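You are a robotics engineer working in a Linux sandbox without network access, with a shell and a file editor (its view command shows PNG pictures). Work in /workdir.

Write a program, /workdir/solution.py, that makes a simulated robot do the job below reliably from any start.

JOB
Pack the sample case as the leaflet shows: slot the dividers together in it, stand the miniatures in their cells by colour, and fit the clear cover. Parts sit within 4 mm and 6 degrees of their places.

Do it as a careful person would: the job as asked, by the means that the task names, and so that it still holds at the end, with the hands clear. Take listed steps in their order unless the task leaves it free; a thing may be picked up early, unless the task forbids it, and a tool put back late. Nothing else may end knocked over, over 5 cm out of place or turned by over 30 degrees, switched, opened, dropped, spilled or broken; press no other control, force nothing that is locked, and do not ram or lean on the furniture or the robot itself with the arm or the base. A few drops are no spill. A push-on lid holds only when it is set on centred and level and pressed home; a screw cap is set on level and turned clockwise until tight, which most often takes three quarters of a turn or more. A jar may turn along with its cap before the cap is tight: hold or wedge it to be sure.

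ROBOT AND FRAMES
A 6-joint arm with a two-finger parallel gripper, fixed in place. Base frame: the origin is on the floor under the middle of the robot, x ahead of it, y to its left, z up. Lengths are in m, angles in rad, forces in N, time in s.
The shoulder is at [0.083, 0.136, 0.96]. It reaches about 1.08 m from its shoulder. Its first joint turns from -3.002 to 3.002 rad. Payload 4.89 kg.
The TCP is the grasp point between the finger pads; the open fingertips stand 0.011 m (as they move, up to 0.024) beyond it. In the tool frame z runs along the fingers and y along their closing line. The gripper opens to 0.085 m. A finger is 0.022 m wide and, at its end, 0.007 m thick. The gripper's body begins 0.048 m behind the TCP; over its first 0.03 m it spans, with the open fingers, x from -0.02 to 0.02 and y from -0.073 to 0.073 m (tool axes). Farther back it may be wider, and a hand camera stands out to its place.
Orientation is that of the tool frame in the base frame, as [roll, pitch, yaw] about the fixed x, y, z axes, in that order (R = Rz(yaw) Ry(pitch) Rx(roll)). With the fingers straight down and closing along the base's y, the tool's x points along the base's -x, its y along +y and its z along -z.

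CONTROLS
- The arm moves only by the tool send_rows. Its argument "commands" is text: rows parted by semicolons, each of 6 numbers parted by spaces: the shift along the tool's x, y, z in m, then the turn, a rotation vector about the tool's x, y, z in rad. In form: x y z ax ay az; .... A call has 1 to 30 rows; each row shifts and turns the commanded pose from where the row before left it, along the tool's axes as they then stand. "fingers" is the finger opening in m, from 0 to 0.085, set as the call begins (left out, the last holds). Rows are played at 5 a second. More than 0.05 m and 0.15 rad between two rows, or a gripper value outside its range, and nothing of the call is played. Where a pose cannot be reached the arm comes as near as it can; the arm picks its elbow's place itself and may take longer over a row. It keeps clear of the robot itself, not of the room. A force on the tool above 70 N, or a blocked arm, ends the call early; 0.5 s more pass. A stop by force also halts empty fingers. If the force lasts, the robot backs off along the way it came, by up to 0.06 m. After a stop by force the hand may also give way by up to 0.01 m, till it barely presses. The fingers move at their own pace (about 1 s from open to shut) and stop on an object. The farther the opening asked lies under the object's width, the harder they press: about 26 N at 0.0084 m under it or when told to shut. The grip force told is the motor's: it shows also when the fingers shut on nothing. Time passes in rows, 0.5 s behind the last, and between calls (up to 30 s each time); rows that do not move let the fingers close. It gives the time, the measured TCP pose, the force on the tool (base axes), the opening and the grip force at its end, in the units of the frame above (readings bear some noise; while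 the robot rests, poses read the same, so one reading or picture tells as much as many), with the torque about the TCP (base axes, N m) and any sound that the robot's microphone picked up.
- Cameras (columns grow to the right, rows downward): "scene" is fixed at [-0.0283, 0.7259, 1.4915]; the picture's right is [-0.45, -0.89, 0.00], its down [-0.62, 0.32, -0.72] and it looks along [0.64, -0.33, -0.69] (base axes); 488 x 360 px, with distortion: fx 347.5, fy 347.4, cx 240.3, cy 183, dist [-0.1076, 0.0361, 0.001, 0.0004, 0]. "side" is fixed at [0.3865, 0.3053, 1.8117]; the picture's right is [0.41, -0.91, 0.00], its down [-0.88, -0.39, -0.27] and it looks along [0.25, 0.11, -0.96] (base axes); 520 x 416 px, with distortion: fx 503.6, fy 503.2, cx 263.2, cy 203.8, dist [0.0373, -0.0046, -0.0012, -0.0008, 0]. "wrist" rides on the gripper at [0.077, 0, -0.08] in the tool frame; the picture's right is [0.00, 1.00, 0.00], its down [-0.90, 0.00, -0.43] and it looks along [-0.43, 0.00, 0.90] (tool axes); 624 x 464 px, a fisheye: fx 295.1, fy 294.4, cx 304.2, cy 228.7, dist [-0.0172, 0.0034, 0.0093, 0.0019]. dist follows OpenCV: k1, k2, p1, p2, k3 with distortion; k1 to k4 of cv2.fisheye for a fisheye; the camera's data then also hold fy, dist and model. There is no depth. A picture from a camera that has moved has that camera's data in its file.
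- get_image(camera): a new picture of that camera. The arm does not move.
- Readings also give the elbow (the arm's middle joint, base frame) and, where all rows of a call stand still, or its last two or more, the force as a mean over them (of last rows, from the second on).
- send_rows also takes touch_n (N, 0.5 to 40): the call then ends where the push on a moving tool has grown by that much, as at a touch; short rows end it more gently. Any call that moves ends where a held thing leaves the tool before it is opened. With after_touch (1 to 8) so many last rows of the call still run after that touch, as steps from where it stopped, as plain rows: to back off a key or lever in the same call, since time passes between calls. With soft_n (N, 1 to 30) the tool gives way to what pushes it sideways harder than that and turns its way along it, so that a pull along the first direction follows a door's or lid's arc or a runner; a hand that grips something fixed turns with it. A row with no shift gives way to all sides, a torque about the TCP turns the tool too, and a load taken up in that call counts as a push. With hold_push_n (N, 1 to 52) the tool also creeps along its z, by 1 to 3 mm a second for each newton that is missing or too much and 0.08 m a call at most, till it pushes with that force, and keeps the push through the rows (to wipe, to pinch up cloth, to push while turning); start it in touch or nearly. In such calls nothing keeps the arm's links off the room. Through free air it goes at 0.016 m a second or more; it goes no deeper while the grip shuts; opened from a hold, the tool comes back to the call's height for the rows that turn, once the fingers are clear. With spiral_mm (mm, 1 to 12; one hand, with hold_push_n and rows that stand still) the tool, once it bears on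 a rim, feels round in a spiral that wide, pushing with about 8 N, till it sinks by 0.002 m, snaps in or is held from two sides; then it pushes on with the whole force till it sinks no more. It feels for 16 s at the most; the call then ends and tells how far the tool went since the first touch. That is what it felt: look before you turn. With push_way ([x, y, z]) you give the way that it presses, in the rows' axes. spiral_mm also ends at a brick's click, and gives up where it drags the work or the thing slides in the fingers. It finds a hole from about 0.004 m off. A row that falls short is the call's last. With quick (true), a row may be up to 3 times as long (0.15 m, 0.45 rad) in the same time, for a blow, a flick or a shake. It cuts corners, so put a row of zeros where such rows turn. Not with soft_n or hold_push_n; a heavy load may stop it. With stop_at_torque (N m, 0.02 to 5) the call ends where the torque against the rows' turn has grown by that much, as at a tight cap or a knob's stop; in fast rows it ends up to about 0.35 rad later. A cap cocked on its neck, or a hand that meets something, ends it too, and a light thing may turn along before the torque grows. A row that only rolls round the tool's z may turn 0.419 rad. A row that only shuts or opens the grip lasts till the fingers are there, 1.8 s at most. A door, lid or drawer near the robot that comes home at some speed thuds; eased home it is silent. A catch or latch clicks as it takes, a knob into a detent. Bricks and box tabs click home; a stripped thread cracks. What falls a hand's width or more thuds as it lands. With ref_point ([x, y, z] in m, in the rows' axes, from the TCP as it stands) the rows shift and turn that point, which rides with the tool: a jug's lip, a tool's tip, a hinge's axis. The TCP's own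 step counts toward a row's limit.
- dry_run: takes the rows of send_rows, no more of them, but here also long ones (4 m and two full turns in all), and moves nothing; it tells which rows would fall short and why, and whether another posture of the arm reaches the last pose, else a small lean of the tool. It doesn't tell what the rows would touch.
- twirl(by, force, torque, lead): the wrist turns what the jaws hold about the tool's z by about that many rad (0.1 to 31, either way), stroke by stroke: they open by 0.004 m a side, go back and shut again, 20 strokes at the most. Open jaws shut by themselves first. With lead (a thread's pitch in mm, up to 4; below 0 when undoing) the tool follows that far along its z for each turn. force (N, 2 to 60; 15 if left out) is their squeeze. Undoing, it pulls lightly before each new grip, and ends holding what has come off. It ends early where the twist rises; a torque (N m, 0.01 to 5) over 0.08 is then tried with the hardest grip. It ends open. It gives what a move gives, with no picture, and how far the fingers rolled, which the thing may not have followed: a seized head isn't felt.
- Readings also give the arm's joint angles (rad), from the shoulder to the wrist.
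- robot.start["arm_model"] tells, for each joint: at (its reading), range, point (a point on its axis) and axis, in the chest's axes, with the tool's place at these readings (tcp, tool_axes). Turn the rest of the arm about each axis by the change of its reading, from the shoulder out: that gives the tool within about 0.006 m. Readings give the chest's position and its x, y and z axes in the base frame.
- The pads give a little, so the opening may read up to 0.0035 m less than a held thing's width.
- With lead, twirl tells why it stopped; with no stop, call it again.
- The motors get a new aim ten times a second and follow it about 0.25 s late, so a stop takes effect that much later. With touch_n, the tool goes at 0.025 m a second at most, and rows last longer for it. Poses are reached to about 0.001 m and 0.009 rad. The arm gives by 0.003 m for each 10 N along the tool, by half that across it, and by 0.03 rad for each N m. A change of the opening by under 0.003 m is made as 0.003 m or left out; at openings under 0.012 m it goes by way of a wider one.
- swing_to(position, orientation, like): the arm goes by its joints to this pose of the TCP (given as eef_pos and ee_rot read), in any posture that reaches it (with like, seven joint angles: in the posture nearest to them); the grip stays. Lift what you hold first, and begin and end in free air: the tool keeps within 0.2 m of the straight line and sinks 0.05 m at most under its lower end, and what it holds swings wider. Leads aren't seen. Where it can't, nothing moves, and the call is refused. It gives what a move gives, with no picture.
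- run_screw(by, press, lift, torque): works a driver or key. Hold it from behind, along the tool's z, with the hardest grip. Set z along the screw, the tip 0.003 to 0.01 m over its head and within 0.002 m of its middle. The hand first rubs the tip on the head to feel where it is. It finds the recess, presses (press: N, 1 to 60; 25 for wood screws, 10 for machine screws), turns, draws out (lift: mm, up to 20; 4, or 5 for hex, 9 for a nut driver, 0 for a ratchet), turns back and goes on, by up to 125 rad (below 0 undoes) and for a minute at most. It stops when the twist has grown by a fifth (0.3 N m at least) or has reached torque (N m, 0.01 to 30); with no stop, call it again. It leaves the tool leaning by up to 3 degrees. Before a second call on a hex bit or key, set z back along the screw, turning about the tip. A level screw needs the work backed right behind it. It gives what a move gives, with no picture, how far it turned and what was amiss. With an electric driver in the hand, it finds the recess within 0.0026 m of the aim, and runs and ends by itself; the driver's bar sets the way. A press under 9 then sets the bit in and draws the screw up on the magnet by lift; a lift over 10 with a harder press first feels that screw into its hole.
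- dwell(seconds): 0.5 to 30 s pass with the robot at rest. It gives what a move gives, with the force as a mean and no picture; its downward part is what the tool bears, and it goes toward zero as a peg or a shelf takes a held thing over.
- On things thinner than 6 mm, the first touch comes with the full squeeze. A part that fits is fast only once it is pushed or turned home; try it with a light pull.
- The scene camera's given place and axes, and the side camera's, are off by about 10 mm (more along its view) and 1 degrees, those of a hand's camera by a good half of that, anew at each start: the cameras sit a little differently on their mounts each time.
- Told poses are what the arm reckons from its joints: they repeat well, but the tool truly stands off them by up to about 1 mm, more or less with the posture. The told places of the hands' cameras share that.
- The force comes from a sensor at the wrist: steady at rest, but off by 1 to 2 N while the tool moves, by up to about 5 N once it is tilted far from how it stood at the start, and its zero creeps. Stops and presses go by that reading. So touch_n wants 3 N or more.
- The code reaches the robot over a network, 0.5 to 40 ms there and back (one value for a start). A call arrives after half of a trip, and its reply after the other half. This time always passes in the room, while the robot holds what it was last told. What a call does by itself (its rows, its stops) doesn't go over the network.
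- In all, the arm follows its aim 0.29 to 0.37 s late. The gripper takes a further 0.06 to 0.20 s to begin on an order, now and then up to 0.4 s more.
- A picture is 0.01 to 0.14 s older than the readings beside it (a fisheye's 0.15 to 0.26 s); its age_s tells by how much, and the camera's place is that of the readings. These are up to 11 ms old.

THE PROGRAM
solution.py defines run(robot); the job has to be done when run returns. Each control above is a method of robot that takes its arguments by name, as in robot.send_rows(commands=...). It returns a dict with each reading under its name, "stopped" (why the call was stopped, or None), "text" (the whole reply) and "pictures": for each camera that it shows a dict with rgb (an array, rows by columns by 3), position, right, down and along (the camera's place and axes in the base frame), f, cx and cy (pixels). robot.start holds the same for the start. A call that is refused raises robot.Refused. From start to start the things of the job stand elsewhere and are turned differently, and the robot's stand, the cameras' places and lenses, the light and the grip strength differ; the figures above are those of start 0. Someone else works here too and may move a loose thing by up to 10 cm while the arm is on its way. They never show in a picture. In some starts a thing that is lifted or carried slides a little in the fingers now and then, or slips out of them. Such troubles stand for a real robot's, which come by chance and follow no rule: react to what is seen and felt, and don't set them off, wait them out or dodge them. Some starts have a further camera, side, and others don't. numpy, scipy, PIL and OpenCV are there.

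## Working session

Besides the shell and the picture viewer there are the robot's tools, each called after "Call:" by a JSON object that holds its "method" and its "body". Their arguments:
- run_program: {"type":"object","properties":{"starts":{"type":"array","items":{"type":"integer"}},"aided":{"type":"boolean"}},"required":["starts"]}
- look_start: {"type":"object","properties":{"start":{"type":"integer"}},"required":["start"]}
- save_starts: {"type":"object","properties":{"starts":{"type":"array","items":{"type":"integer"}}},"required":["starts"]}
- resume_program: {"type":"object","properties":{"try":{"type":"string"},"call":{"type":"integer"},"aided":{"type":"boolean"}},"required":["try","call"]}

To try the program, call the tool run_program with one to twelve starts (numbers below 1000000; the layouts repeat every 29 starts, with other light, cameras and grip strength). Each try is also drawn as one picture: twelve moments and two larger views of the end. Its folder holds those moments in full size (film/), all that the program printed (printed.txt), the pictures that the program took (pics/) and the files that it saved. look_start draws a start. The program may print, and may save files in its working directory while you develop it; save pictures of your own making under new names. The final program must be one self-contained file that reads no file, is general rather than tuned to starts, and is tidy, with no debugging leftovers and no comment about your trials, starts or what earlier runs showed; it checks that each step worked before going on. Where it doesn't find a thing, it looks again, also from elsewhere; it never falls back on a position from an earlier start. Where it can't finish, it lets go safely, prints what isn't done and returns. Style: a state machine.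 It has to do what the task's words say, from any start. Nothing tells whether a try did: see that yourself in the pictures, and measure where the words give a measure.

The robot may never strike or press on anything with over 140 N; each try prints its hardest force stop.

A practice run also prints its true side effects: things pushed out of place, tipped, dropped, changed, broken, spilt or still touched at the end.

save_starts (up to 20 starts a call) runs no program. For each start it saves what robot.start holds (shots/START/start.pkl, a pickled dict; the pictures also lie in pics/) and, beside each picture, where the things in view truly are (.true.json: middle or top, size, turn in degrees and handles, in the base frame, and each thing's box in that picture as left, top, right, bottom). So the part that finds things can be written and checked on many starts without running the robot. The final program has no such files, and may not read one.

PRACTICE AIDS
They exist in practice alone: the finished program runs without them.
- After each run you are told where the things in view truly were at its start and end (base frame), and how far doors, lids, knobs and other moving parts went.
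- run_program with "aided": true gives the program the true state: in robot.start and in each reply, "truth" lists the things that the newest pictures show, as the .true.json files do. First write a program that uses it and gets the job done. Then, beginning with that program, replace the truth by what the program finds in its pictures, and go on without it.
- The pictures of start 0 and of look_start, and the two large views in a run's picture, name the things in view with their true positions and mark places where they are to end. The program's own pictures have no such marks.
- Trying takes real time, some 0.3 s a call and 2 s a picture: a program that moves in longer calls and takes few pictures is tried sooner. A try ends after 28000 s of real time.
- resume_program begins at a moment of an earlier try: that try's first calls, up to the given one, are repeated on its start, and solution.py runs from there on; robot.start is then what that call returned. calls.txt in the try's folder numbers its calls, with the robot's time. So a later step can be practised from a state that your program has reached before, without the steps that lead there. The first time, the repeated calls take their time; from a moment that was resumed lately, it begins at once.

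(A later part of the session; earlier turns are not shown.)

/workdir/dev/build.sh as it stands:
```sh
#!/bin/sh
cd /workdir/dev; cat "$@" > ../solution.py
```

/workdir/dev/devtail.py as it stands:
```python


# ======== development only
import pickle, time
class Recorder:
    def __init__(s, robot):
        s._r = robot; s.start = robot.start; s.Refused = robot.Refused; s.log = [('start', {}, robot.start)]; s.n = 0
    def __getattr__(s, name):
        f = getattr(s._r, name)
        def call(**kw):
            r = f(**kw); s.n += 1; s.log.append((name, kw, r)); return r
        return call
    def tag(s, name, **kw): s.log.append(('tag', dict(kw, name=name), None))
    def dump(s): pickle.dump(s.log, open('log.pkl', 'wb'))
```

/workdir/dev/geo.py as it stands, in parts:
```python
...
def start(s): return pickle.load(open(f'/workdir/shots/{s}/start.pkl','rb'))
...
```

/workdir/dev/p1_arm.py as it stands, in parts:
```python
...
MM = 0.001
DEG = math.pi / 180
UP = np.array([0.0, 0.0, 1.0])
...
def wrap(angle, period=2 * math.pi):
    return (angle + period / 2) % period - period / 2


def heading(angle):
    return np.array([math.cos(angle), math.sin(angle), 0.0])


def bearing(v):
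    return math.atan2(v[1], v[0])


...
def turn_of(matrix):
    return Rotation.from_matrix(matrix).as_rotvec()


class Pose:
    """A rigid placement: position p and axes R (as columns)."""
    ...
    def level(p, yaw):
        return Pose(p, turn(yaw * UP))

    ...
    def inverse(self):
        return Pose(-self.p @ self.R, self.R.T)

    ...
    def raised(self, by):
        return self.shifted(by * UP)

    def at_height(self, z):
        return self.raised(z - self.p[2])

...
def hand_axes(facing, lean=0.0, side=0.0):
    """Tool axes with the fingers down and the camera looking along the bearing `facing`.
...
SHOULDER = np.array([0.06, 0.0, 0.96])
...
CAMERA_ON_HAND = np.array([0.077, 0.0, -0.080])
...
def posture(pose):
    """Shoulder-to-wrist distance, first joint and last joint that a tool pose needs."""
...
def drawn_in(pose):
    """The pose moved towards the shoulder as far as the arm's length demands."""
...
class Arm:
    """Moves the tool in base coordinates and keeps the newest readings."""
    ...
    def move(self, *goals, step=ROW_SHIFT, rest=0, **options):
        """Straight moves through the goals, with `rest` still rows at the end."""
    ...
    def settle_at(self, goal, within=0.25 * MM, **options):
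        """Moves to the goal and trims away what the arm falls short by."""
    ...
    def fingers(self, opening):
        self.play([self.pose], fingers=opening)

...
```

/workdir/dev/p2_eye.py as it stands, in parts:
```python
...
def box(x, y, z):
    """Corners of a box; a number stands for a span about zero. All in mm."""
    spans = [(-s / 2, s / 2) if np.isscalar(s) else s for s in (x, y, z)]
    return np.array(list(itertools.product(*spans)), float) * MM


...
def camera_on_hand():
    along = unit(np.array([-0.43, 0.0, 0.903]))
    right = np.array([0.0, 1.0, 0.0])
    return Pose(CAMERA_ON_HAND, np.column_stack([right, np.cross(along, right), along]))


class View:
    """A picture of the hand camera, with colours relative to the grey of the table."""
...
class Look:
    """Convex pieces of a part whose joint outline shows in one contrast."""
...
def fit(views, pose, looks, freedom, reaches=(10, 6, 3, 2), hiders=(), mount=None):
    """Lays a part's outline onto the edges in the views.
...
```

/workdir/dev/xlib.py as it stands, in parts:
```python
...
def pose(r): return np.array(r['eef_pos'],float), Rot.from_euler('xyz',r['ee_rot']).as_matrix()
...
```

View /workdir/tmp/a.png

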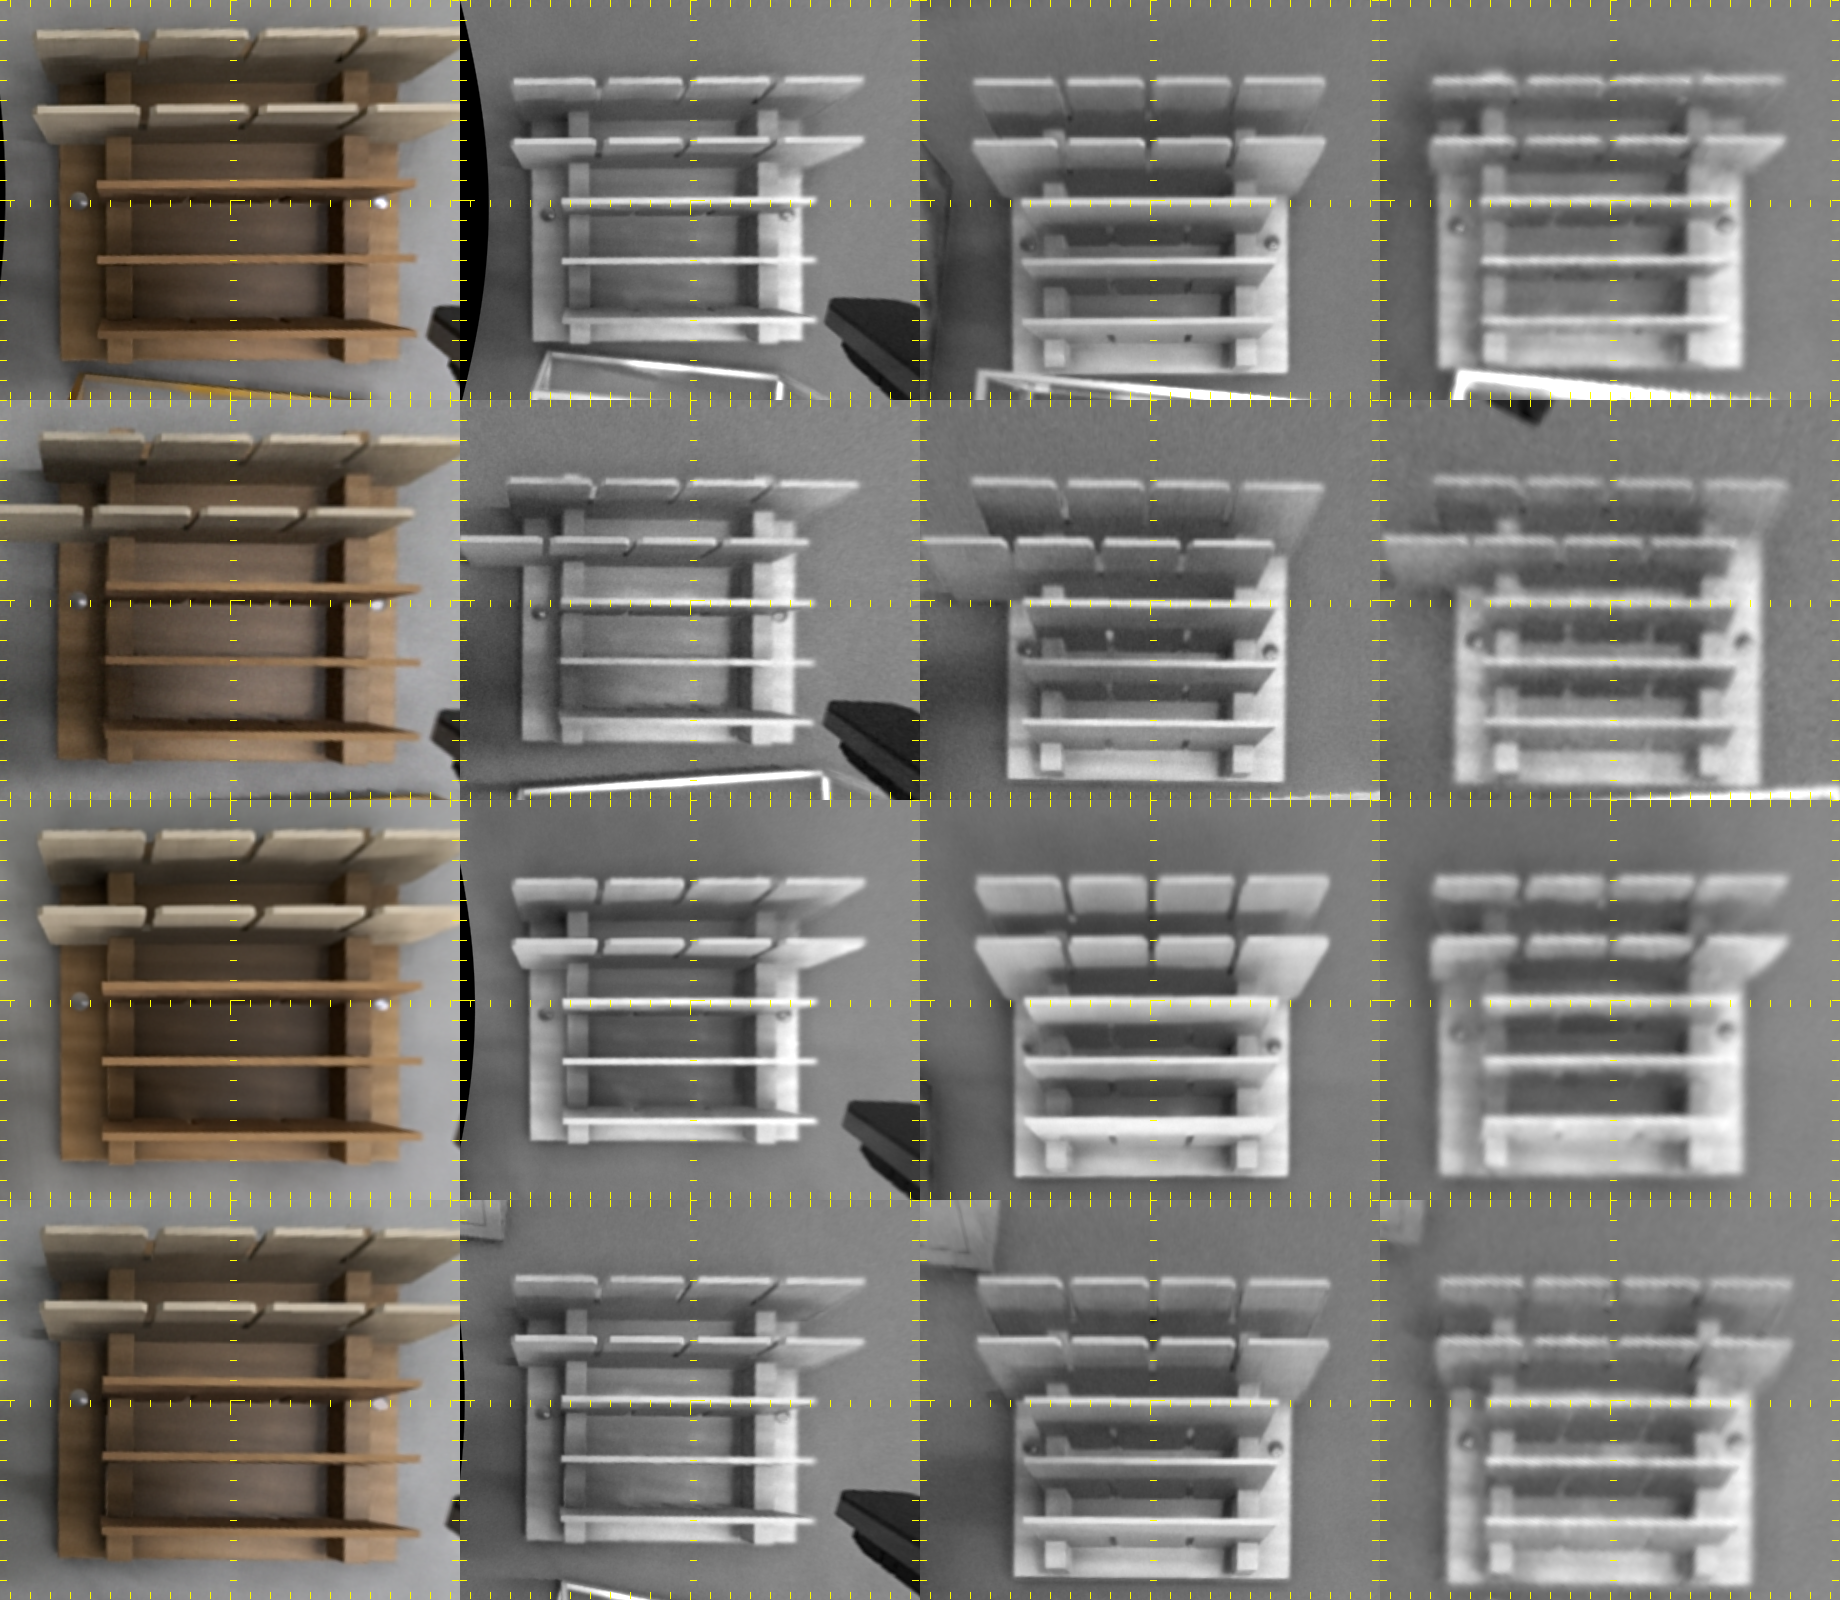

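```bash
cd /workdir/dev; cat > x_div.py <<'E'
def note(*a): print(*a,file=open('notes.txt','a'))
np.set_printoptions(suppress=True,linewidth=200,precision=2)
def show(arm,name,goal=None):
    e='' if goal is None else 'err %s %s'%(((arm.pose.p-goal.p)*1e3).round(2),(turn_of(arm.pose.R@goal.R.T)*1e3).round(1))
    note(name,e,'F',arm.force,'w',arm.width,arm.squeeze,arm.stopped)
def run(robot):
    robot=Recorder(robot)
    try: body(robot)
    finally: robot.dump()
CASE=[Look([box(194.7,150.8,(0,43.7)),box(182,138,(30,54))],'dark',0.05)]
LONG=[Look([box(s,3,(43.99,44)) for s in ((-89.5,-48),(-40,-4),(4,40),(48,89.5))],'wood',0.02)]
SHORT=[Look([box(127,3,(43.99,44))],'wood',0.02)]
def body(robot):
    arm=Arm(robot); T=robot.start['truth']; Z=0.74; mount=None
    def pic(name):
        robot.tag(name); return View(robot.get_image(camera='wrist')['pictures']['wrist'],arm.pose,arm.width,mount)
    def view(name,c,R):
        g=drawn_in(Pose(np.array(c)-R@CAMERA_ON_HAND,R)); arm.move(g,rest=2); return pic(name)
    sc=robot.start['pictures']['scene']
    def studio(name):
        here=arm.pose; a=sc['along']; f=bearing(a)
        for k,R in enumerate((hand_axes(f-math.pi/2,0,40*DEG),hand_axes(f,35*DEG))):
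            g=Pose(sc['position']+a*0.42+R[:,2]*0.04,R); note(name,posture(g)); arm.move(here.at_height(1.05),g,rest=2); robot.tag(name+str(k)); robot.get_image(camera='scene')
        arm.move(here.at_height(1.05),here)
    case=[t for t in T if t['name']=='sample case'][0]; C=np.array(case['centre'])*[1,1,0]; az=bearing(C-SHOULDER); cy=case['yaw']*DEG
    a0=az+wrap(cy-az,math.pi/2); V=[]
    for k,(da,lean,side,back,h) in enumerate(((0,0,0,.04,.23),(90,0,0,.04,.23),(0,30,0,.16,.2),(0,-20,0,-.04,.23),(-90,0,0,.04,.23))):
        V.append(view('c%d'%k,C-heading(a0+da*DEG)*back+UP*(Z+h),hand_axes(a0+da*DEG,lean*DEG,side*DEG)))
    f=fit(V,Pose.level(C+UP*Z,cy),CASE,(1,1,0.002,0,0,1),(20,12,6,3,2,2),mount=camera_on_hand()); mount=f.mount; case=f.pose; Z=case.p[2]; note('cal',f.support,case.p*1e3)
    D=[t for t in T if 'divider' in t['name']]; D.sort(key=lambda t:t['centre'][0]+t['centre'][1])
    for n,(i,tx,ty) in enumerate(((3,0,22),(4,0,-22),(2,0,0),(1,44,0),(0,-44,0))):
        t=D[i]; long=i>2; P=Pose.level(t['centre'][:2]+[Z+0.006],t['yaw']*DEG); look=LONG if long else SHORT
        g=Pose(P([0,0,0.044]),hand_axes(P.yaw))
        arm.move(g.at_height(0.92),g.raised(0.045),fingers=0.016,rest=2); v=pic('pre%d'%n)
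        f=fit([v],P,look,(0.01,0.01,0,0,0,0.05),(8,4,2,2)); note('pre',n,f.support,(P.inverse()@f.pose).p*1e3,(f.pose.yaw-P.yaw)*1e3,f.spread*1e3); P=f.pose
        g=Pose(P([0,0,0.044]),hand_axes(P.yaw))
        arm.settle_at(g); show(arm,'at',g); arm.fingers(0.0); show(arm,'grip',g); hold=arm.pose.inverse()@P
        arm.move(g.raised(0.02),step=0.01); show(arm,'lift',g.raised(0.02)); arm.move(g.at_height(0.92))
        if n in (0,2) and robot.start['eef_pos'][0]==0.5987: studio('st%d_'%n)
        def target():
            y=case.yaw+(0 if long else math.pi/2); y=az+wrap(y-az,math.pi)
            return Pose.level(case([tx*MM,ty*MM,0.006]),y)
        h=(target()@hold.inverse()).raised(0.053)
        arm.move(h.at_height(0.92)); arm.settle_at(h); show(arm,'hover',h); v=pic('hov%d'%n)
        hid=[arm.pose@hold]; hid=[hid[0](box(179 if long else 127,5,(0,44)))]
        f=fit([v],case,CASE,(0.01,0.01,0.001,0,0,0.05),(8,4,2,2),hiders=hid); note('case',f.support,(case.inverse()@f.pose).p*1e3,(f.pose.yaw-case.yaw)*1e3,f.spread*1e3); case=f.pose
        Q=arm.pose@hold; f=fit([v],Q,look,(0.005,0.001,0,0,0,0.02),(8,4,2,2)); note('hand',f.support,(Q.inverse()@f.pose).p*1e3,turn_of((Q.inverse()@f.pose).R)*1e3,f.spread*1e3)
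        hold=arm.pose.inverse()@f.pose
        g=target()@hold.inverse()
        arm.settle_at(g.raised(0.051)); show(arm,'over',g.raised(0.051))
        for z in (0.044,0.036,0.02,0.0,-0.003):
            ok=arm.move(g.raised(z),step=0.004,touch_n=4); show(arm,'in %.3f'%z,g.raised(z)); note('   torque',robot.log[-1][2]['ft_torque'])
            if not ok: note(robot.log[-1][2]['text'][:200].replace('\n',' | ')); break
        pic('in%d'%n); arm.fingers(0.016); show(arm,'open'); arm.move(g.raised(0.06),rest=2); v=pic('out%d'%n)
        f=fit([v],case,CASE,(0.01,0.01,0.001,0,0,0.05),(8,4,2,2)); note('case',f.support,(case.inverse()@f.pose).p*1e3,(f.pose.yaw-case.yaw)*1e3); case=f.pose
        arm.move(g.at_height(0.92))
E
python3 -c "
from geo import *
for s in (12,19,22,5,14,10): st=start(s); print(s,st['eef_pos'],st['pictures']['scene']['position'],st['pictures']['scene']['along'],st['pictures']['scene']['f'])"
sed -i 's/==0.5987/==0.53/' x_div.py; ./build.sh p1_arm.py p2_eye.py devtail.py x_div.py
```

```text
12 [0.53, 0.1824, 1.075] [-0.1864  0.3379  1.4742] [ 0.7222  0.1265 -0.68  ] 364.0
19 [0.3939, 0.1842, 1.0371] [-0.1888  0.751   1.4874] [ 0.6527 -0.3015 -0.695 ] 336.9
22 [0.5585, 0.0446, 1.0105] [-0.1539  0.4787  1.5231] [ 0.6803 -0.0379 -0.732 ] 367.5
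5 [0.4987, 0.352, 1.0054] [-0.0482  0.5305  1.6223] [ 0.5648 -0.0052 -0.8252] 360.1
14 [0.3587, 0.2659, 1.0754] [-0.1544  0.6787  1.4437] [ 0.7009 -0.2273 -0.6761] 334.9
10 [0.3699, 0.3695, 1.1029] [-0.2486  0.5946  1.4226] [ 0.7814 -0.1181 -0.6127] 389.1
```

Call:
{"method": "run_program", "body": {"starts": [12,22], "aided": true}}

```text
start 12: the program ran to its end; ended at 194 s after 142 calls; force stops 0; side effects: none; picture: runs/007_start12/film.png
truly, at the start (base frame, m): sample case middle [0.472, 0.448, 0.767], turned -38.0 degrees; long divider middle [0.799, 0.304, 0.768], turned -45.0 degrees; long divider middle [0.82, 0.325, 0.768], turned -45.0 degrees; short divider middle [0.735, 0.24, 0.768], turned -45.0 degrees; short divider middle [0.757, 0.262, 0.768], turned -45.0 degrees; short divider middle [0.781, 0.279, 0.768], turned -45.0 degrees; red miniature middle [0.312, 0.651, 0.789], turned 97.0 degrees; red miniature middle [0.209, 0.649, 0.789], turned -44.0 degrees; red miniature middle [0.371, 0.605, 0.789], turned -146.0 degrees; blue miniature middle [0.18, 0.578, 0.789], turned -52.0 degrees; blue miniature middle [0.206, 0.518, 0.789], turned -45.0 degrees; blue miniature middle [0.36, 0.722, 0.789], turned -54.0 degrees; green miniature middle [0.264, 0.744, 0.789], turned 167.0 degrees; green miniature middle [0.419, 0.66, 0.789], turned -97.0 degrees; green miniature middle [0.332, 0.362, 0.789], turned 167.0 degrees; white miniature middle [0.439, 0.867, 0.789], turned -173.0 degrees
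truly, at the end (base frame, m): sample case middle [0.472, 0.448, 0.767], turned -38.0 degrees; long divider middle [0.485, 0.465, 0.77], turned -38.0 degrees; long divider middle [0.458, 0.43, 0.77], turned -38.0 degrees; short divider middle [0.438, 0.475, 0.77], turned 52.0 degrees; short divider middle [0.506, 0.421, 0.77], turned 53.0 degrees; short divider middle [0.472, 0.448, 0.77], turned 52.0 degrees; red miniature middle [0.312, 0.651, 0.789], turned 97.0 degrees; red miniature middle [0.209, 0.649, 0.789], turned -44.0 degrees; red miniature middle [0.371, 0.605, 0.789], turned -146.0 degrees; blue miniature middle [0.18, 0.578, 0.789], turned -52.0 degrees; blue miniature middle [0.206, 0.518, 0.789], turned -45.0 degrees; blue miniature middle [0.36, 0.722, 0.789], turned -54.0 degrees; green miniature middle [0.264, 0.744, 0.789], turned 167.0 degrees; green miniature middle [0.419, 0.66, 0.789], turned -97.0 degrees; green miniature middle [0.332, 0.362, 0.789], turned 167.0 degrees; white miniature middle [0.439, 0.867, 0.789], turned -173.0 degrees

start 22: the program ran to its end; ended at 152 s after 128 calls; force stops 0; side effects: none; picture: runs/007_start22/film.png
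truly, at the start (base frame, m): sample case middle [0.577, 0.393, 0.767], turned -137.0 degrees; long divider middle [0.795, 0.309, 0.768], turned -45.0 degrees; long divider middle [0.82, 0.325, 0.768], turned -45.0 degrees; short divider middle [0.735, 0.24, 0.768], turned -45.0 degrees; short divider middle [0.757, 0.262, 0.768], turned -45.0 degrees; short divider middle [0.778, 0.283, 0.768], turned -45.0 degrees; red miniature middle [0.34, 0.639, 0.789], turned -49.0 degrees; red miniature middle [0.187, 0.681, 0.789], turned -131.0 degrees; red miniature middle [0.429, 0.525, 0.789], turned -48.0 degrees; blue miniature middle [0.217, 0.598, 0.789], turned 14.0 degrees; blue miniature middle [0.317, 0.438, 0.789], turned -21.0 degrees; blue miniature middle [0.364, 0.574, 0.789], turned 150.0 degrees; green miniature middle [0.381, 0.71, 0.789], turned -130.0 degrees; green miniature middle [0.496, 0.632, 0.789], turned -150.0 degrees; green miniature middle [0.412, 0.355, 0.789], turned 160.0 degrees; white miniature middle [0.421, 0.832, 0.789], turned -164.0 degrees
truly, at the end (base frame, m): sample case middle [0.577, 0.392, 0.767], turned -137.0 degrees; long divider middle [0.592, 0.377, 0.77], turned 42.0 degrees; long divider middle [0.563, 0.409, 0.77], turned 42.0 degrees; short divider middle [0.61, 0.422, 0.77], turned -48.0 degrees; short divider middle [0.544, 0.364, 0.801], turned -48.0 degrees; short divider middle [0.578, 0.393, 0.77], turned -48.0 degrees; red miniature middle [0.34, 0.639, 0.789], turned -49.0 degrees; red miniature middle [0.187, 0.681, 0.789], turned -131.0 degrees; red miniature middle [0.429, 0.525, 0.789], turned -48.0 degrees; blue miniature middle [0.217, 0.598, 0.789], turned 14.0 degrees; blue miniature middle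 [0.317, 0.438, 0.789], turned -21.0 degrees; blue miniature middle [0.364, 0.574, 0.789], turned 150.0 degrees; green miniature middle [0.381, 0.71, 0.789], turned -130.0 degrees; green miniature middle [0.496, 0.632, 0.789], turned -150.0 degrees; green miniature middle [0.412, 0.355, 0.789], turned 160.0 degrees; white miniature middle [0.421, 0.832, 0.789], turned -164.0 degrees
```

```bash
cd /workdir; ls; ls dev runs; cat dev/build.sh; cat dev/p1_arm.py
```

```text
dev
pics
runs
shots
solution.py
start0
tmp
dev:
build.sh
cal0.npy
data.py
devtail.py
fit0.py
geo.py
mont.py
mounts.pkl
p1_arm.py
p2_eye.py
sh.py
t1.py
t2.py
t3.py
t4.py
tab.py
v1.py
v2.py
x_data.py
x_div.py
xlib.py

runs:
002_start1
004_start0
005_start0
006_start10
006_start15
006_start18
006_start19
006_start2
006_start24
006_start6
006_start7
007_start12
007_start22
#!/bin/sh
cd /workdir/dev; cat "$@" > ../solution.py
import itertools
import math
from dataclasses import dataclass, field

import cv2
import numpy as np
from scipy.ndimage import gaussian_filter1d
from scipy.spatial.transform import Rotation

MM = 0.001
DEG = math.pi / 180
UP = np.array([0.0, 0.0, 1.0])


# ---------------------------------------------------------------- geometry

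def unit(v):
    return v / np.linalg.norm(v, axis=-1, keepdims=True)


def wrap(angle, period=2 * math.pi):
    return (angle + period / 2) % period - period / 2


def heading(angle):
    return np.array([math.cos(angle), math.sin(angle), 0.0])


def bearing(v):
    return math.atan2(v[1], v[0])


def turn(rotvec):
    return cv2.Rodrigues(np.asarray(rotvec, float))[0]


def turn_of(matrix):
    return Rotation.from_matrix(matrix).as_rotvec()


class Pose:
    """A rigid placement: position p and axes R (as columns)."""

    def __init__(self, p=(0, 0, 0), R=None):
        self.p = np.array(p, float)
        self.R = np.eye(3) if R is None else np.array(R, float)

    @staticmethod
    def level(p, yaw):
        return Pose(p, turn(yaw * UP))

    @property
    def yaw(self):
        return bearing(self.R[:, 0])

    def __matmul__(self, other):
        return Pose(self(other.p), self.R @ other.R)

    def __call__(self, points):
        return np.asarray(points, float) @ self.R.T + self.p

    def inverse(self):
        return Pose(-self.p @ self.R, self.R.T)

    def shifted(self, by):
        return Pose(self.p + by, self.R)

    def raised(self, by):
        return self.shifted(by * UP)

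    def at_height(self, z):
        return self.raised(z - self.p[2])

    def nudged(self, twist):
        """The pose after a shift and a turn in its own axes."""
        return self @ Pose(twist[:3], turn(twist[3:]))


def hand_axes(facing, lean=0.0, side=0.0):
    """Tool axes with the fingers down and the camera looking along the bearing `facing`.

    `lean` swings the fingertips along that bearing, `side` swings them to its left.
    """
    ahead, left = heading(facing), heading(facing + math.pi / 2)
    return turn(side * ahead) @ turn(-lean * left) @ np.column_stack([-ahead, left, -UP])


# ---------------------------------------------------------------- the arm

SHOULDER = np.array([0.06, 0.0, 0.96])
WRIST_OFFSET, WRIST_LINK, HAND_LENGTH = 0.133, 0.100, 0.242
STRETCH = 0.811
ROLL_LIMIT = 165 * DEG
CAMERA_ON_HAND = np.array([0.077, 0.0, -0.080])
ROW_SHIFT, ROW_TURN, ROWS_PER_CALL = 0.045, 0.14, 30


def posture(pose):
    """Shoulder-to-wrist distance, first joint and last joint that a tool pose needs."""
    z = pose.R[:, 2]
    wrist = pose.p - HAND_LENGTH * z - SHOULDER
    swing = bearing(wrist) - math.asin(min(1.0, WRIST_OFFSET / math.hypot(*wrist[:2])))
    across = heading(swing + math.pi / 2)
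    link = unit(np.cross(z, across))
    stretch = np.linalg.norm(wrist - WRIST_LINK * link - WRIST_OFFSET * across)
    roll = math.atan2(-pose.R[:, 0] @ np.cross(z, link), -pose.R[:, 0] @ link)
    return stretch, swing, roll


def reachable(*poses, spare=0.0):
    needs = [posture(pose) for pose in poses]
    return all(0.25 < stretch < STRETCH - spare and abs(roll) < ROLL_LIMIT for stretch, _, roll in needs)


def drawn_in(pose):
    """The pose moved towards the shoulder as far as the arm's length demands."""
    inward = -heading(bearing(pose.p - SHOULDER))
    for _ in range(20):
        excess = posture(pose)[0] - STRETCH - 0.002
        if excess < 0:
            break
        pose = pose.shifted(inward * (excess + 0.0005))
    return pose


def blend(start, goal):
    """A function from 0..1 to the poses of a straight move that keeps the last joint in range."""
    ends = []
    for pose in (start, goal):
        z = pose.R[:, 2]
        axis = np.cross(-UP, z)
        tilt = axis * math.acos(np.clip(-z[2], -1, 1)) / max(np.linalg.norm(axis), 1e-9)
        facing = bearing(-turn(-tilt) @ pose.R[:, 0])
        _, swing, roll = posture(pose)
        ends.append(np.r_[pose.p, tilt, swing - roll + wrap(facing - swing + roll)])

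    def between(share):
        v = ends[0] + share * (ends[1] - ends[0])
        return Pose(v[:3], turn(v[3:6]) @ hand_axes(v[6]))

    return between, abs(ends[1][6] - ends[0][6]) + np.linalg.norm(ends[1][3:6] - ends[0][3:6])


class Arm:
    """Moves the tool in base coordinates and keeps the newest readings."""

    def __init__(self, robot):
        self.robot = robot
        self.opening = None
        self.note(robot.start)

    def note(self, reply):
        self.pose = Pose(reply["eef_pos"], Rotation.from_euler("xyz", reply["ee_rot"]).as_matrix())
        self.force = np.array(reply.get("mean force", reply["ft_force"]), float)
        self.width = reply["gripper_width"]
        self.squeeze = reply["finger_force"]
        self.stopped = reply["stopped"]

    def play(self, poses, **options):
        """Sends the poses as rows; True if all of them were played."""
        rows = []
        for before, after in zip([self.pose] + poses, poses):
            step = before.inverse() @ after
            rows.append(" ".join("%.6f" % v for v in np.r_[step.p, turn_of(step.R)]))
        for first in range(0, len(rows), ROWS_PER_CALL):
            self.note(self.robot.send_rows(commands=";".join(rows[first:first + ROWS_PER_CALL]), **options))
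            if self.stopped:
                return False
        return True

    def move(self, *goals, step=ROW_SHIFT, rest=0, **options):
        """Straight moves through the goals, with `rest` still rows at the end."""
        poses, start = [], self.pose
        for goal in goals:
            between, angle = blend(start, goal)
            count = math.ceil(max(np.linalg.norm(goal.p - start.p) / step, angle / ROW_TURN, 1e-6))
            while True:
                leg = [drawn_in(between((i + 1) / count)) for i in range(count)]
                if all(np.linalg.norm(a.p - b.p) < 0.049 for a, b in zip([start] + leg, leg)):
                    break
                count += 1
            poses += leg
            start = leg[-1]
        return self.play(poses + [start] * rest, **options)

    def settle_at(self, goal, within=0.25 * MM, **options):
        """Moves to the goal and trims away what the arm falls short by."""
        done = self.move(goal, rest=2, **options)
        for _ in range(2):
            miss = self.pose.inverse() @ goal
            if not done or np.linalg.norm(miss.p) + 0.08 * np.linalg.norm(turn_of(miss.R)) < within:
                break
            done = self.move(goal, rest=2)
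        return done

    def feel(self, by, newtons=4.0, step=5 * MM):
        """A slow shift that ends at a touch; True if it touched."""
        return not self.move(self.pose.shifted(by), step=step, touch_n=newtons)

    def fingers(self, opening):
        self.play([self.pose], fingers=opening)

    def wait(self, seconds=0.5):
        self.note(self.robot.dwell(seconds=seconds))
```

```bash
cd /workdir; cat dev/p2_eye.py
```

```text
# ---------------------------------------------------------------- pictures

def ramp(value, low, high):
    return np.clip((value - low) / (high - low), 0, 1)


def box(x, y, z):
    """Corners of a box; a number stands for a span about zero. All in mm."""
    spans = [(-s / 2, s / 2) if np.isscalar(s) else s for s in (x, y, z)]
    return np.array(list(itertools.product(*spans)), float) * MM


def lathe(*profile):
    """Points of a round solid from (radius, height) pairs in mm."""
    angles = np.linspace(0, 2 * math.pi, 48, endpoint=False)
    return np.vstack([np.c_[r * np.cos(angles), r * np.sin(angles), np.full(48, z)] for r, z in profile]) * MM


def fingertip(opening):
    """How far the fingertips stand beyond the TCP."""
    return float(np.interp(opening, [0.0, 0.02, 0.04, 0.06, 0.085], [0.024, 0.0237, 0.022, 0.0185, 0.011]))


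def camera_on_hand():
    along = unit(np.array([-0.43, 0.0, 0.903]))
    right = np.array([0.0, 1.0, 0.0])
    return Pose(CAMERA_ON_HAND, np.column_stack([right, np.cross(along, right), along]))


class View:
    """A picture of the hand camera, with colours relative to the grey of the table."""

    def __init__(self, picture, hand, opening, mount=None):
        self.hand = hand
        self.pose = hand @ (mount or camera_on_hand())
        self.focal = np.array([picture["f"], picture["fy"]], float)
        self.centre = np.array([picture["cx"], picture["cy"]], float)
        self.bend = np.array(picture["dist"], float)
        rgb = picture["rgb"].astype(np.float32)
        self.clear = self.unhidden(rgb.shape[:2], opening, 2.0 if mount else 9.0)
        seen = rgb[self.clear > 0]
        pale = seen[np.ptp(seen, axis=1) < 0.25 * seen.max(axis=1)]
        pale = pale if len(pale) > 500 else seen
        level = pale.sum(axis=1)
        self.rgb = rgb / np.median(pale[level > 0.6 * np.percentile(level, 90)], axis=0)
        self.maps = {}

    def unhidden(self, size, opening, margin):
        """1 where the picture shows the room, 0 on the gripper and outside the lens."""
        rows, columns = np.indices(size)
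        clear = np.hypot(columns - self.centre[0], rows - self.centre[1]) < 1.04 * self.focal[0]
        clear = clear.astype(np.uint8)
        half, tip = opening / 2 / MM, fingertip(opening) / MM + margin
        pieces = [box((-20, 20 + margin), (y, y + 20), (-75, -26 + margin)) for y in range(-90, 90, 20)]
        for side in (-1, 1):
            pieces.append(box(22 + 2 * margin, (half - margin, half + 8 + margin), (-30, tip)) * [1, side, 1])
            pieces.append(box(27 + 2 * margin, (half - margin, half + 20 + margin), (-60, tip - 36)) * [1, side, 1])
        for piece in pieces:
            cv2.fillConvexPoly(clear, cv2.convexHull(self.pixels(self.hand(piece)).astype(np.int32)), 0)
        return cv2.erode(clear, np.ones((5, 5), np.uint8), borderValue=0).astype(np.float32)

    def pixels(self, points, pose=None):
        pose = pose or self.pose
        c = (np.asarray(points) - pose.p) @ pose.R
        radius = np.hypot(c[..., 0], c[..., 1]) + 1e-12
        angle = np.minimum(np.arctan2(radius, c[..., 2]), 1.5)
        bent = angle * np.polyval(np.r_[self.bend[::-1], 1.0], angle * angle)
        return c[..., :2] * (bent / radius)[..., None] * self.focal + self.centre

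    def map(self, name):
        if name not in self.maps:
            if name in CONTRASTS:
                self.maps[name] = self.rgb @ np.array(CONTRASTS[name], np.float32)
            else:
                r, g, b = cv2.split(cv2.GaussianBlur(self.rgb, (0, 0), 0.8) + 0.03)
                self.maps[name] = LIKENESS[name](r, g, b).astype(np.float32)
        return self.maps[name]

    @staticmethod
    def read(image, pixels):
        grid = pixels.astype(np.float32).reshape(-1, pixels.shape[-2], 2)
        values = cv2.remap(image, grid, None, cv2.INTER_LINEAR)
        return values.reshape(pixels.shape[:-1] + image.shape[2:])

    def at(self, name, points):
        """A map's values at points of the room, and whether the picture shows them."""
        pixels = self.pixels(points)
        return self.read(self.map(name), pixels), self.read(self.clear, pixels)


# Linear mixes of red, green and blue in which a part stands out brighter than what is around it.
CONTRASTS = {
    "dark": (-1 / 3, -1 / 3, -1 / 3),
    "yellow": (0.4, 0.6, -1.0),
    "wood": (1.2, 0.4, -1.1),
    "pale": (1 / 3, 1 / 3, 1 / 3),
    "reddish": (1.0, -0.7, -0.3),
    "bluish": (-0.5, -0.5, 1.0),
    "greenish": (-0.7, 1.0, -0.3),
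}

# How much a colour looks like a material, from 0 to 1.
LIKENESS = {
    "case": lambda r, g, b: (ramp(r / g, 1.04, 1.16) * ramp(g, 0.72, 0.52) * ramp(r / g, 2.6, 2.1)
                             * ramp(g / b, 1.55, 1.3)),
    "gold": lambda r, g, b: ramp(b / g, 0.66, 0.46) * ramp(g / r, 0.55, 0.66) * ramp(g / r, 1.15, 1.05),
    "brass": lambda r, g, b: ramp(b / g, 0.90, 0.65) * ramp(g / r, 0.60, 0.72) * ramp(g / r, 1.12, 1.02),
    "tan": lambda r, g, b: (ramp(b / g, 0.92, 0.82) * ramp(b / g, 0.35, 0.48) * ramp(g / r, 0.55, 0.65)
                            * ramp(g / r, 1.05, 0.99)),
    "cream": lambda r, g, b: (ramp(b / g, 0.94, 0.88) * ramp(b / g, 0.62, 0.72) * ramp(g / r, 0.86, 0.92)
                              * ramp(g, 0.5, 0.8)),
    "red": lambda r, g, b: ramp(r / g, 1.6, 2.4) * ramp(r, 0.3, 0.5) * ramp(b / g, 0.7, 0.9),
    "blue": lambda r, g, b: ramp(b / np.maximum(r, g), 1.2, 1.7),
    "green": lambda r, g, b: ramp(g / r, 1.25, 1.8) * ramp(g / b, 1.05, 1.3),
    "white": lambda r, g, b: (ramp(np.minimum(np.minimum(r, g), b) / np.maximum(np.maximum(r, g), b), 0.68, 0.8)
                              * ramp(g, 0.45, 0.7)),
}


# ---------------------------------------------------------------- fitting outlines

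def silhouette(view, points):
    """The corners of a convex solid that lie on its outline, in order around it."""
    towards = unit(points.mean(axis=0) - view.pose.p)
    across = unit(np.cross(towards, view.pose.R[:, 0]))
    local = (points - view.pose.p) @ np.column_stack([across, np.cross(towards, across), towards])
    flat = local[:, :2] / np.maximum(local[:, 2:], 1e-3)
    return points[cv2.convexHull(flat.astype(np.float32), returnPoints=False)[:, 0]]


def covered(view, rim, points, margin):
    """Whether points are seen inside an outline, or outside it by less than an angle."""
    rays = unit(rim - view.pose.p)
    walls = np.cross(rays, np.roll(rays, -1, axis=0))
    walls = unit(walls[np.linalg.norm(walls, axis=1) > 1e-9])
    walls *= np.sign(walls @ rays.mean(axis=0))[:, None]
    return (unit(points - view.pose.p) @ walls.T).min(axis=1) > -margin


def outline(view, pose, pieces, hiders=(), spacing=4.0):
    """Spots on the visible outline of a part: own coordinates, pixels and outward normals."""
    rims = [silhouette(view, pose(piece)) for piece in pieces]
    points, normals = [], []
    for rim in rims:
        loop = np.vstack([rim, rim[:1]])
        sides = np.diff(loop, axis=0)
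        lengths = np.linalg.norm(np.diff(view.pixels(loop), axis=0), axis=1) + 1e-6
        starts = np.r_[0, np.cumsum(lengths)]
        count = max(8, int(starts[-1] / spacing))
        where = (np.arange(count) + 0.5) * starts[-1] / count
        index = np.searchsorted(starts, where) - 1
        spots = loop[index] + sides[index] * ((where - starts[index]) / lengths[index])[:, None]
        outward = unit(np.cross(sides[index], spots - view.pose.p))
        outward *= np.sign(((spots - rim.mean(axis=0)) * outward).sum(axis=1))[:, None]
        keep = np.ones(count, bool)
        for other in rims:
            if other is not rim:
                keep &= ~covered(view, other, spots, 0.0)
        for other in hiders:
            keep &= ~covered(view, silhouette(view, other), spots, 0.012)
        along = unit(view.pixels(spots + 1e-4 * unit(sides[index])) - view.pixels(spots))
        normal = along[:, ::-1] * [1, -1]
        normal *= np.sign(((view.pixels(spots + 1e-4 * outward) - view.pixels(spots)) * normal).sum(axis=1))[:, None]
        points.append(spots[keep])
        normals.append(normal[keep])
    points, normals = np.vstack(points), np.vstack(normals)
    pixels = view.pixels(points)
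    shown = view.read(view.clear, pixels) > 0.99 if len(points) else np.zeros(0, bool)
    return pose.inverse()(points[shown]), pixels[shown], normals[shown]


def find_edges(view, contrast, pixels, normals, reach, least):
    """How far out along each normal the contrast drops most, and whether it drops enough."""
    steps = np.arange(-reach - 3, reach + 3.01, 0.5)
    lines = pixels[:, None] + steps[:, None] * normals[:, None]
    aside = normals[:, None, ::-1] * [1, -1]
    profile = np.mean([view.read(view.map(contrast), lines + k * aside) for k in (-1.2, 0, 1.2)], axis=0)
    drop = -2 * gaussian_filter1d(profile, 1.6, axis=1, order=1)[:, 5:-5]
    steps = steps[5:-5]
    peaks = (drop[:, 1:-1] >= drop[:, :-2]) & (drop[:, 1:-1] > drop[:, 2:])
    merit = np.where(peaks, drop[:, 1:-1] * (1 - 0.5 * (steps[1:-1] / reach) ** 2), 0)
    best = merit.argmax(axis=1) + 1
    before, peak, after = (drop[np.arange(len(best)), best + k] for k in (-1, 0, 1))
    offset = steps[best] + 0.25 * (before - after) / np.minimum(before - 2 * peak + after, -1e-6)
    return offset, (merit.max(axis=1) > 0) & (peak > least)


@dataclass
class Look:
    """Convex pieces of a part whose joint outline shows in one contrast."""
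    pieces: list
    contrast: str
    least: float = 0.04


@dataclass
class Fit:
    pose: Pose
    support: float
    spots: int
    spread: np.ndarray
    mount: Pose = None


ON_TABLE = (1, 1, 0, 0, 0, 1)
SLIDING = (1, 1, 0, 0, 0, 0)


def fit(views, pose, looks, freedom, reaches=(10, 6, 3, 2), hiders=(), mount=None):
    """Lays a part's outline onto the edges in the views.

    `freedom` is how far (m, rad) each of the part's six coordinates may be expected to be off.
    Where a `mount` is given, the camera's seat on the hand is fitted as well.
    """
    give = np.r_[freedom, [0.01] * 3 + [0.02] * 3 if mount else []]
    active = np.flatnonzero(give)
    first_pose, first_mount, state = pose, mount, np.zeros(len(give))

    def placed(values):
        return first_pose.nudged(values[:6]), mount and first_mount.nudged(values[6:])

    def misses(values, marks):
        part, seat = placed(values)
        return np.concatenate([((view.pixels(part(own), seat and view.hand @ seat) - target) * normal).sum(axis=1)
                               for view, own, target, normal in marks])

    result = Fit(pose, 0.0, 0, np.full(6, np.inf), mount)
    for reach in reaches:
        marks, total = [], 0
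        for view, look in itertools.product(views, looks):
            if mount:
                view.pose = view.hand @ result.mount
            own, pixels, normals = outline(view, result.pose, look.pieces, hiders)
            total += len(own)
            if len(own):
                offset, found = find_edges(view, look.contrast, pixels, normals, reach, look.least)
                marks.append((view, own[found], (pixels + offset[:, None] * normals)[found], normals[found]))
        if sum(len(mark[1]) for mark in marks) < 8:
            return Fit(result.pose, 0.0, total, np.full(6, np.inf), result.mount)
        miss = misses(state, marks)
        slopes = np.column_stack([(misses(state + 1e-5 * np.eye(len(give))[k], marks) - miss) / 1e-5 for k in active])
        prior = np.diag(1 / give[active] ** 2)
        change = np.zeros(len(active))
        for scale in np.geomspace(reach / 2, max(reach / 8, 0.35), 6):
            weight = 1 / (1 + ((miss + slopes @ change) / scale) ** 2) ** 2
            normal_matrix = slopes.T @ (slopes * weight[:, None]) + prior
            change = -np.linalg.solve(normal_matrix, slopes.T @ (weight * miss) + prior @ state[active])
        state[active] += change
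        spread = np.zeros(len(give))
        spread[active] = np.sqrt(np.diag(np.linalg.inv(normal_matrix)))
        part, seat = placed(state)
        result = Fit(part, np.sum(np.abs(miss + slopes @ change) < 1.0) / total, total, spread[:6], seat)
    return result


# ---------------------------------------------------------------- searching the table

class Plan:
    """A square grid on the table, onto which pictures are laid at any height."""

    def __init__(self, centre, half, pitch):
        self.pitch = pitch
        ticks = np.arange(-round(half / pitch), round(half / pitch) + 1) * pitch
        self.x, self.y = np.meshgrid(centre[0] + ticks, centre[1] + ticks)

    def lay(self, views, name, z):
        """The mean of a map over the views that show each place, steeper looks counting more."""
        points = np.dstack([self.x, self.y, np.full_like(self.x, z)])
        total = weights = 0
        for view in views:
            values, shown = view.at(name, points)
            weight = shown * unit(view.pose.p - points)[..., 2] ** 6
            total, weights = total + values * weight, weights + weight
        return (total / (weights + 1e-3)).astype(np.float32)

    def stencil(self, yaw, zones):
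        """A kernel that sums the weighted means over rectangular frames (weight, outer size, inner size)."""
        half = math.ceil(max(math.hypot(*outer) for _, outer, _ in zones) * MM / 2 / self.pitch)
        x, y = np.meshgrid(*[np.arange(-half, half + 1) * self.pitch] * 2)
        along = np.abs(x * math.cos(yaw) + y * math.sin(yaw))
        across = np.abs(y * math.cos(yaw) - x * math.sin(yaw))

        def within(size):
            return (ramp(size[0] * MM / 2 - along, -self.pitch / 2, self.pitch / 2)
                    * ramp(size[1] * MM / 2 - across, -self.pitch / 2, self.pitch / 2))

        kernel = 0
        for weight, outer, inner in zones:
            area = within(outer) - (within(inner) if inner else 0)
            kernel = kernel + weight * area / area.sum()
        return kernel.astype(np.float32)

    def peaks(self, score, apart, least, most):
        """Grid indices of the highest scores that lie some way apart."""
        score, found = score.copy(), []
        while len(found) < most and score.max() > least:
            index = np.unravel_index(score.argmax(), score.shape)
            found.append(index)
            score[np.hypot(self.x - self.x[index], self.y - self.y[index]) < apart] = -1
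        return found

    def search(self, image, zones, z, least, most=3, step=5 * DEG):
        """The best level poses for a rectangular pattern, each with its score."""
        yaws = np.arange(0, math.pi, step)
        scores = np.array([cv2.filter2D(image, -1, self.stencil(yaw, zones), borderType=cv2.BORDER_CONSTANT)
                           for yaw in yaws])
        best = scores.max(axis=0)
        return [(Pose.level([self.x[i], self.y[i], z], yaws[scores[:, i[0], i[1]].argmax()]), float(best[i]))
                for i in self.peaks(best, 0.04, least, most)]
```

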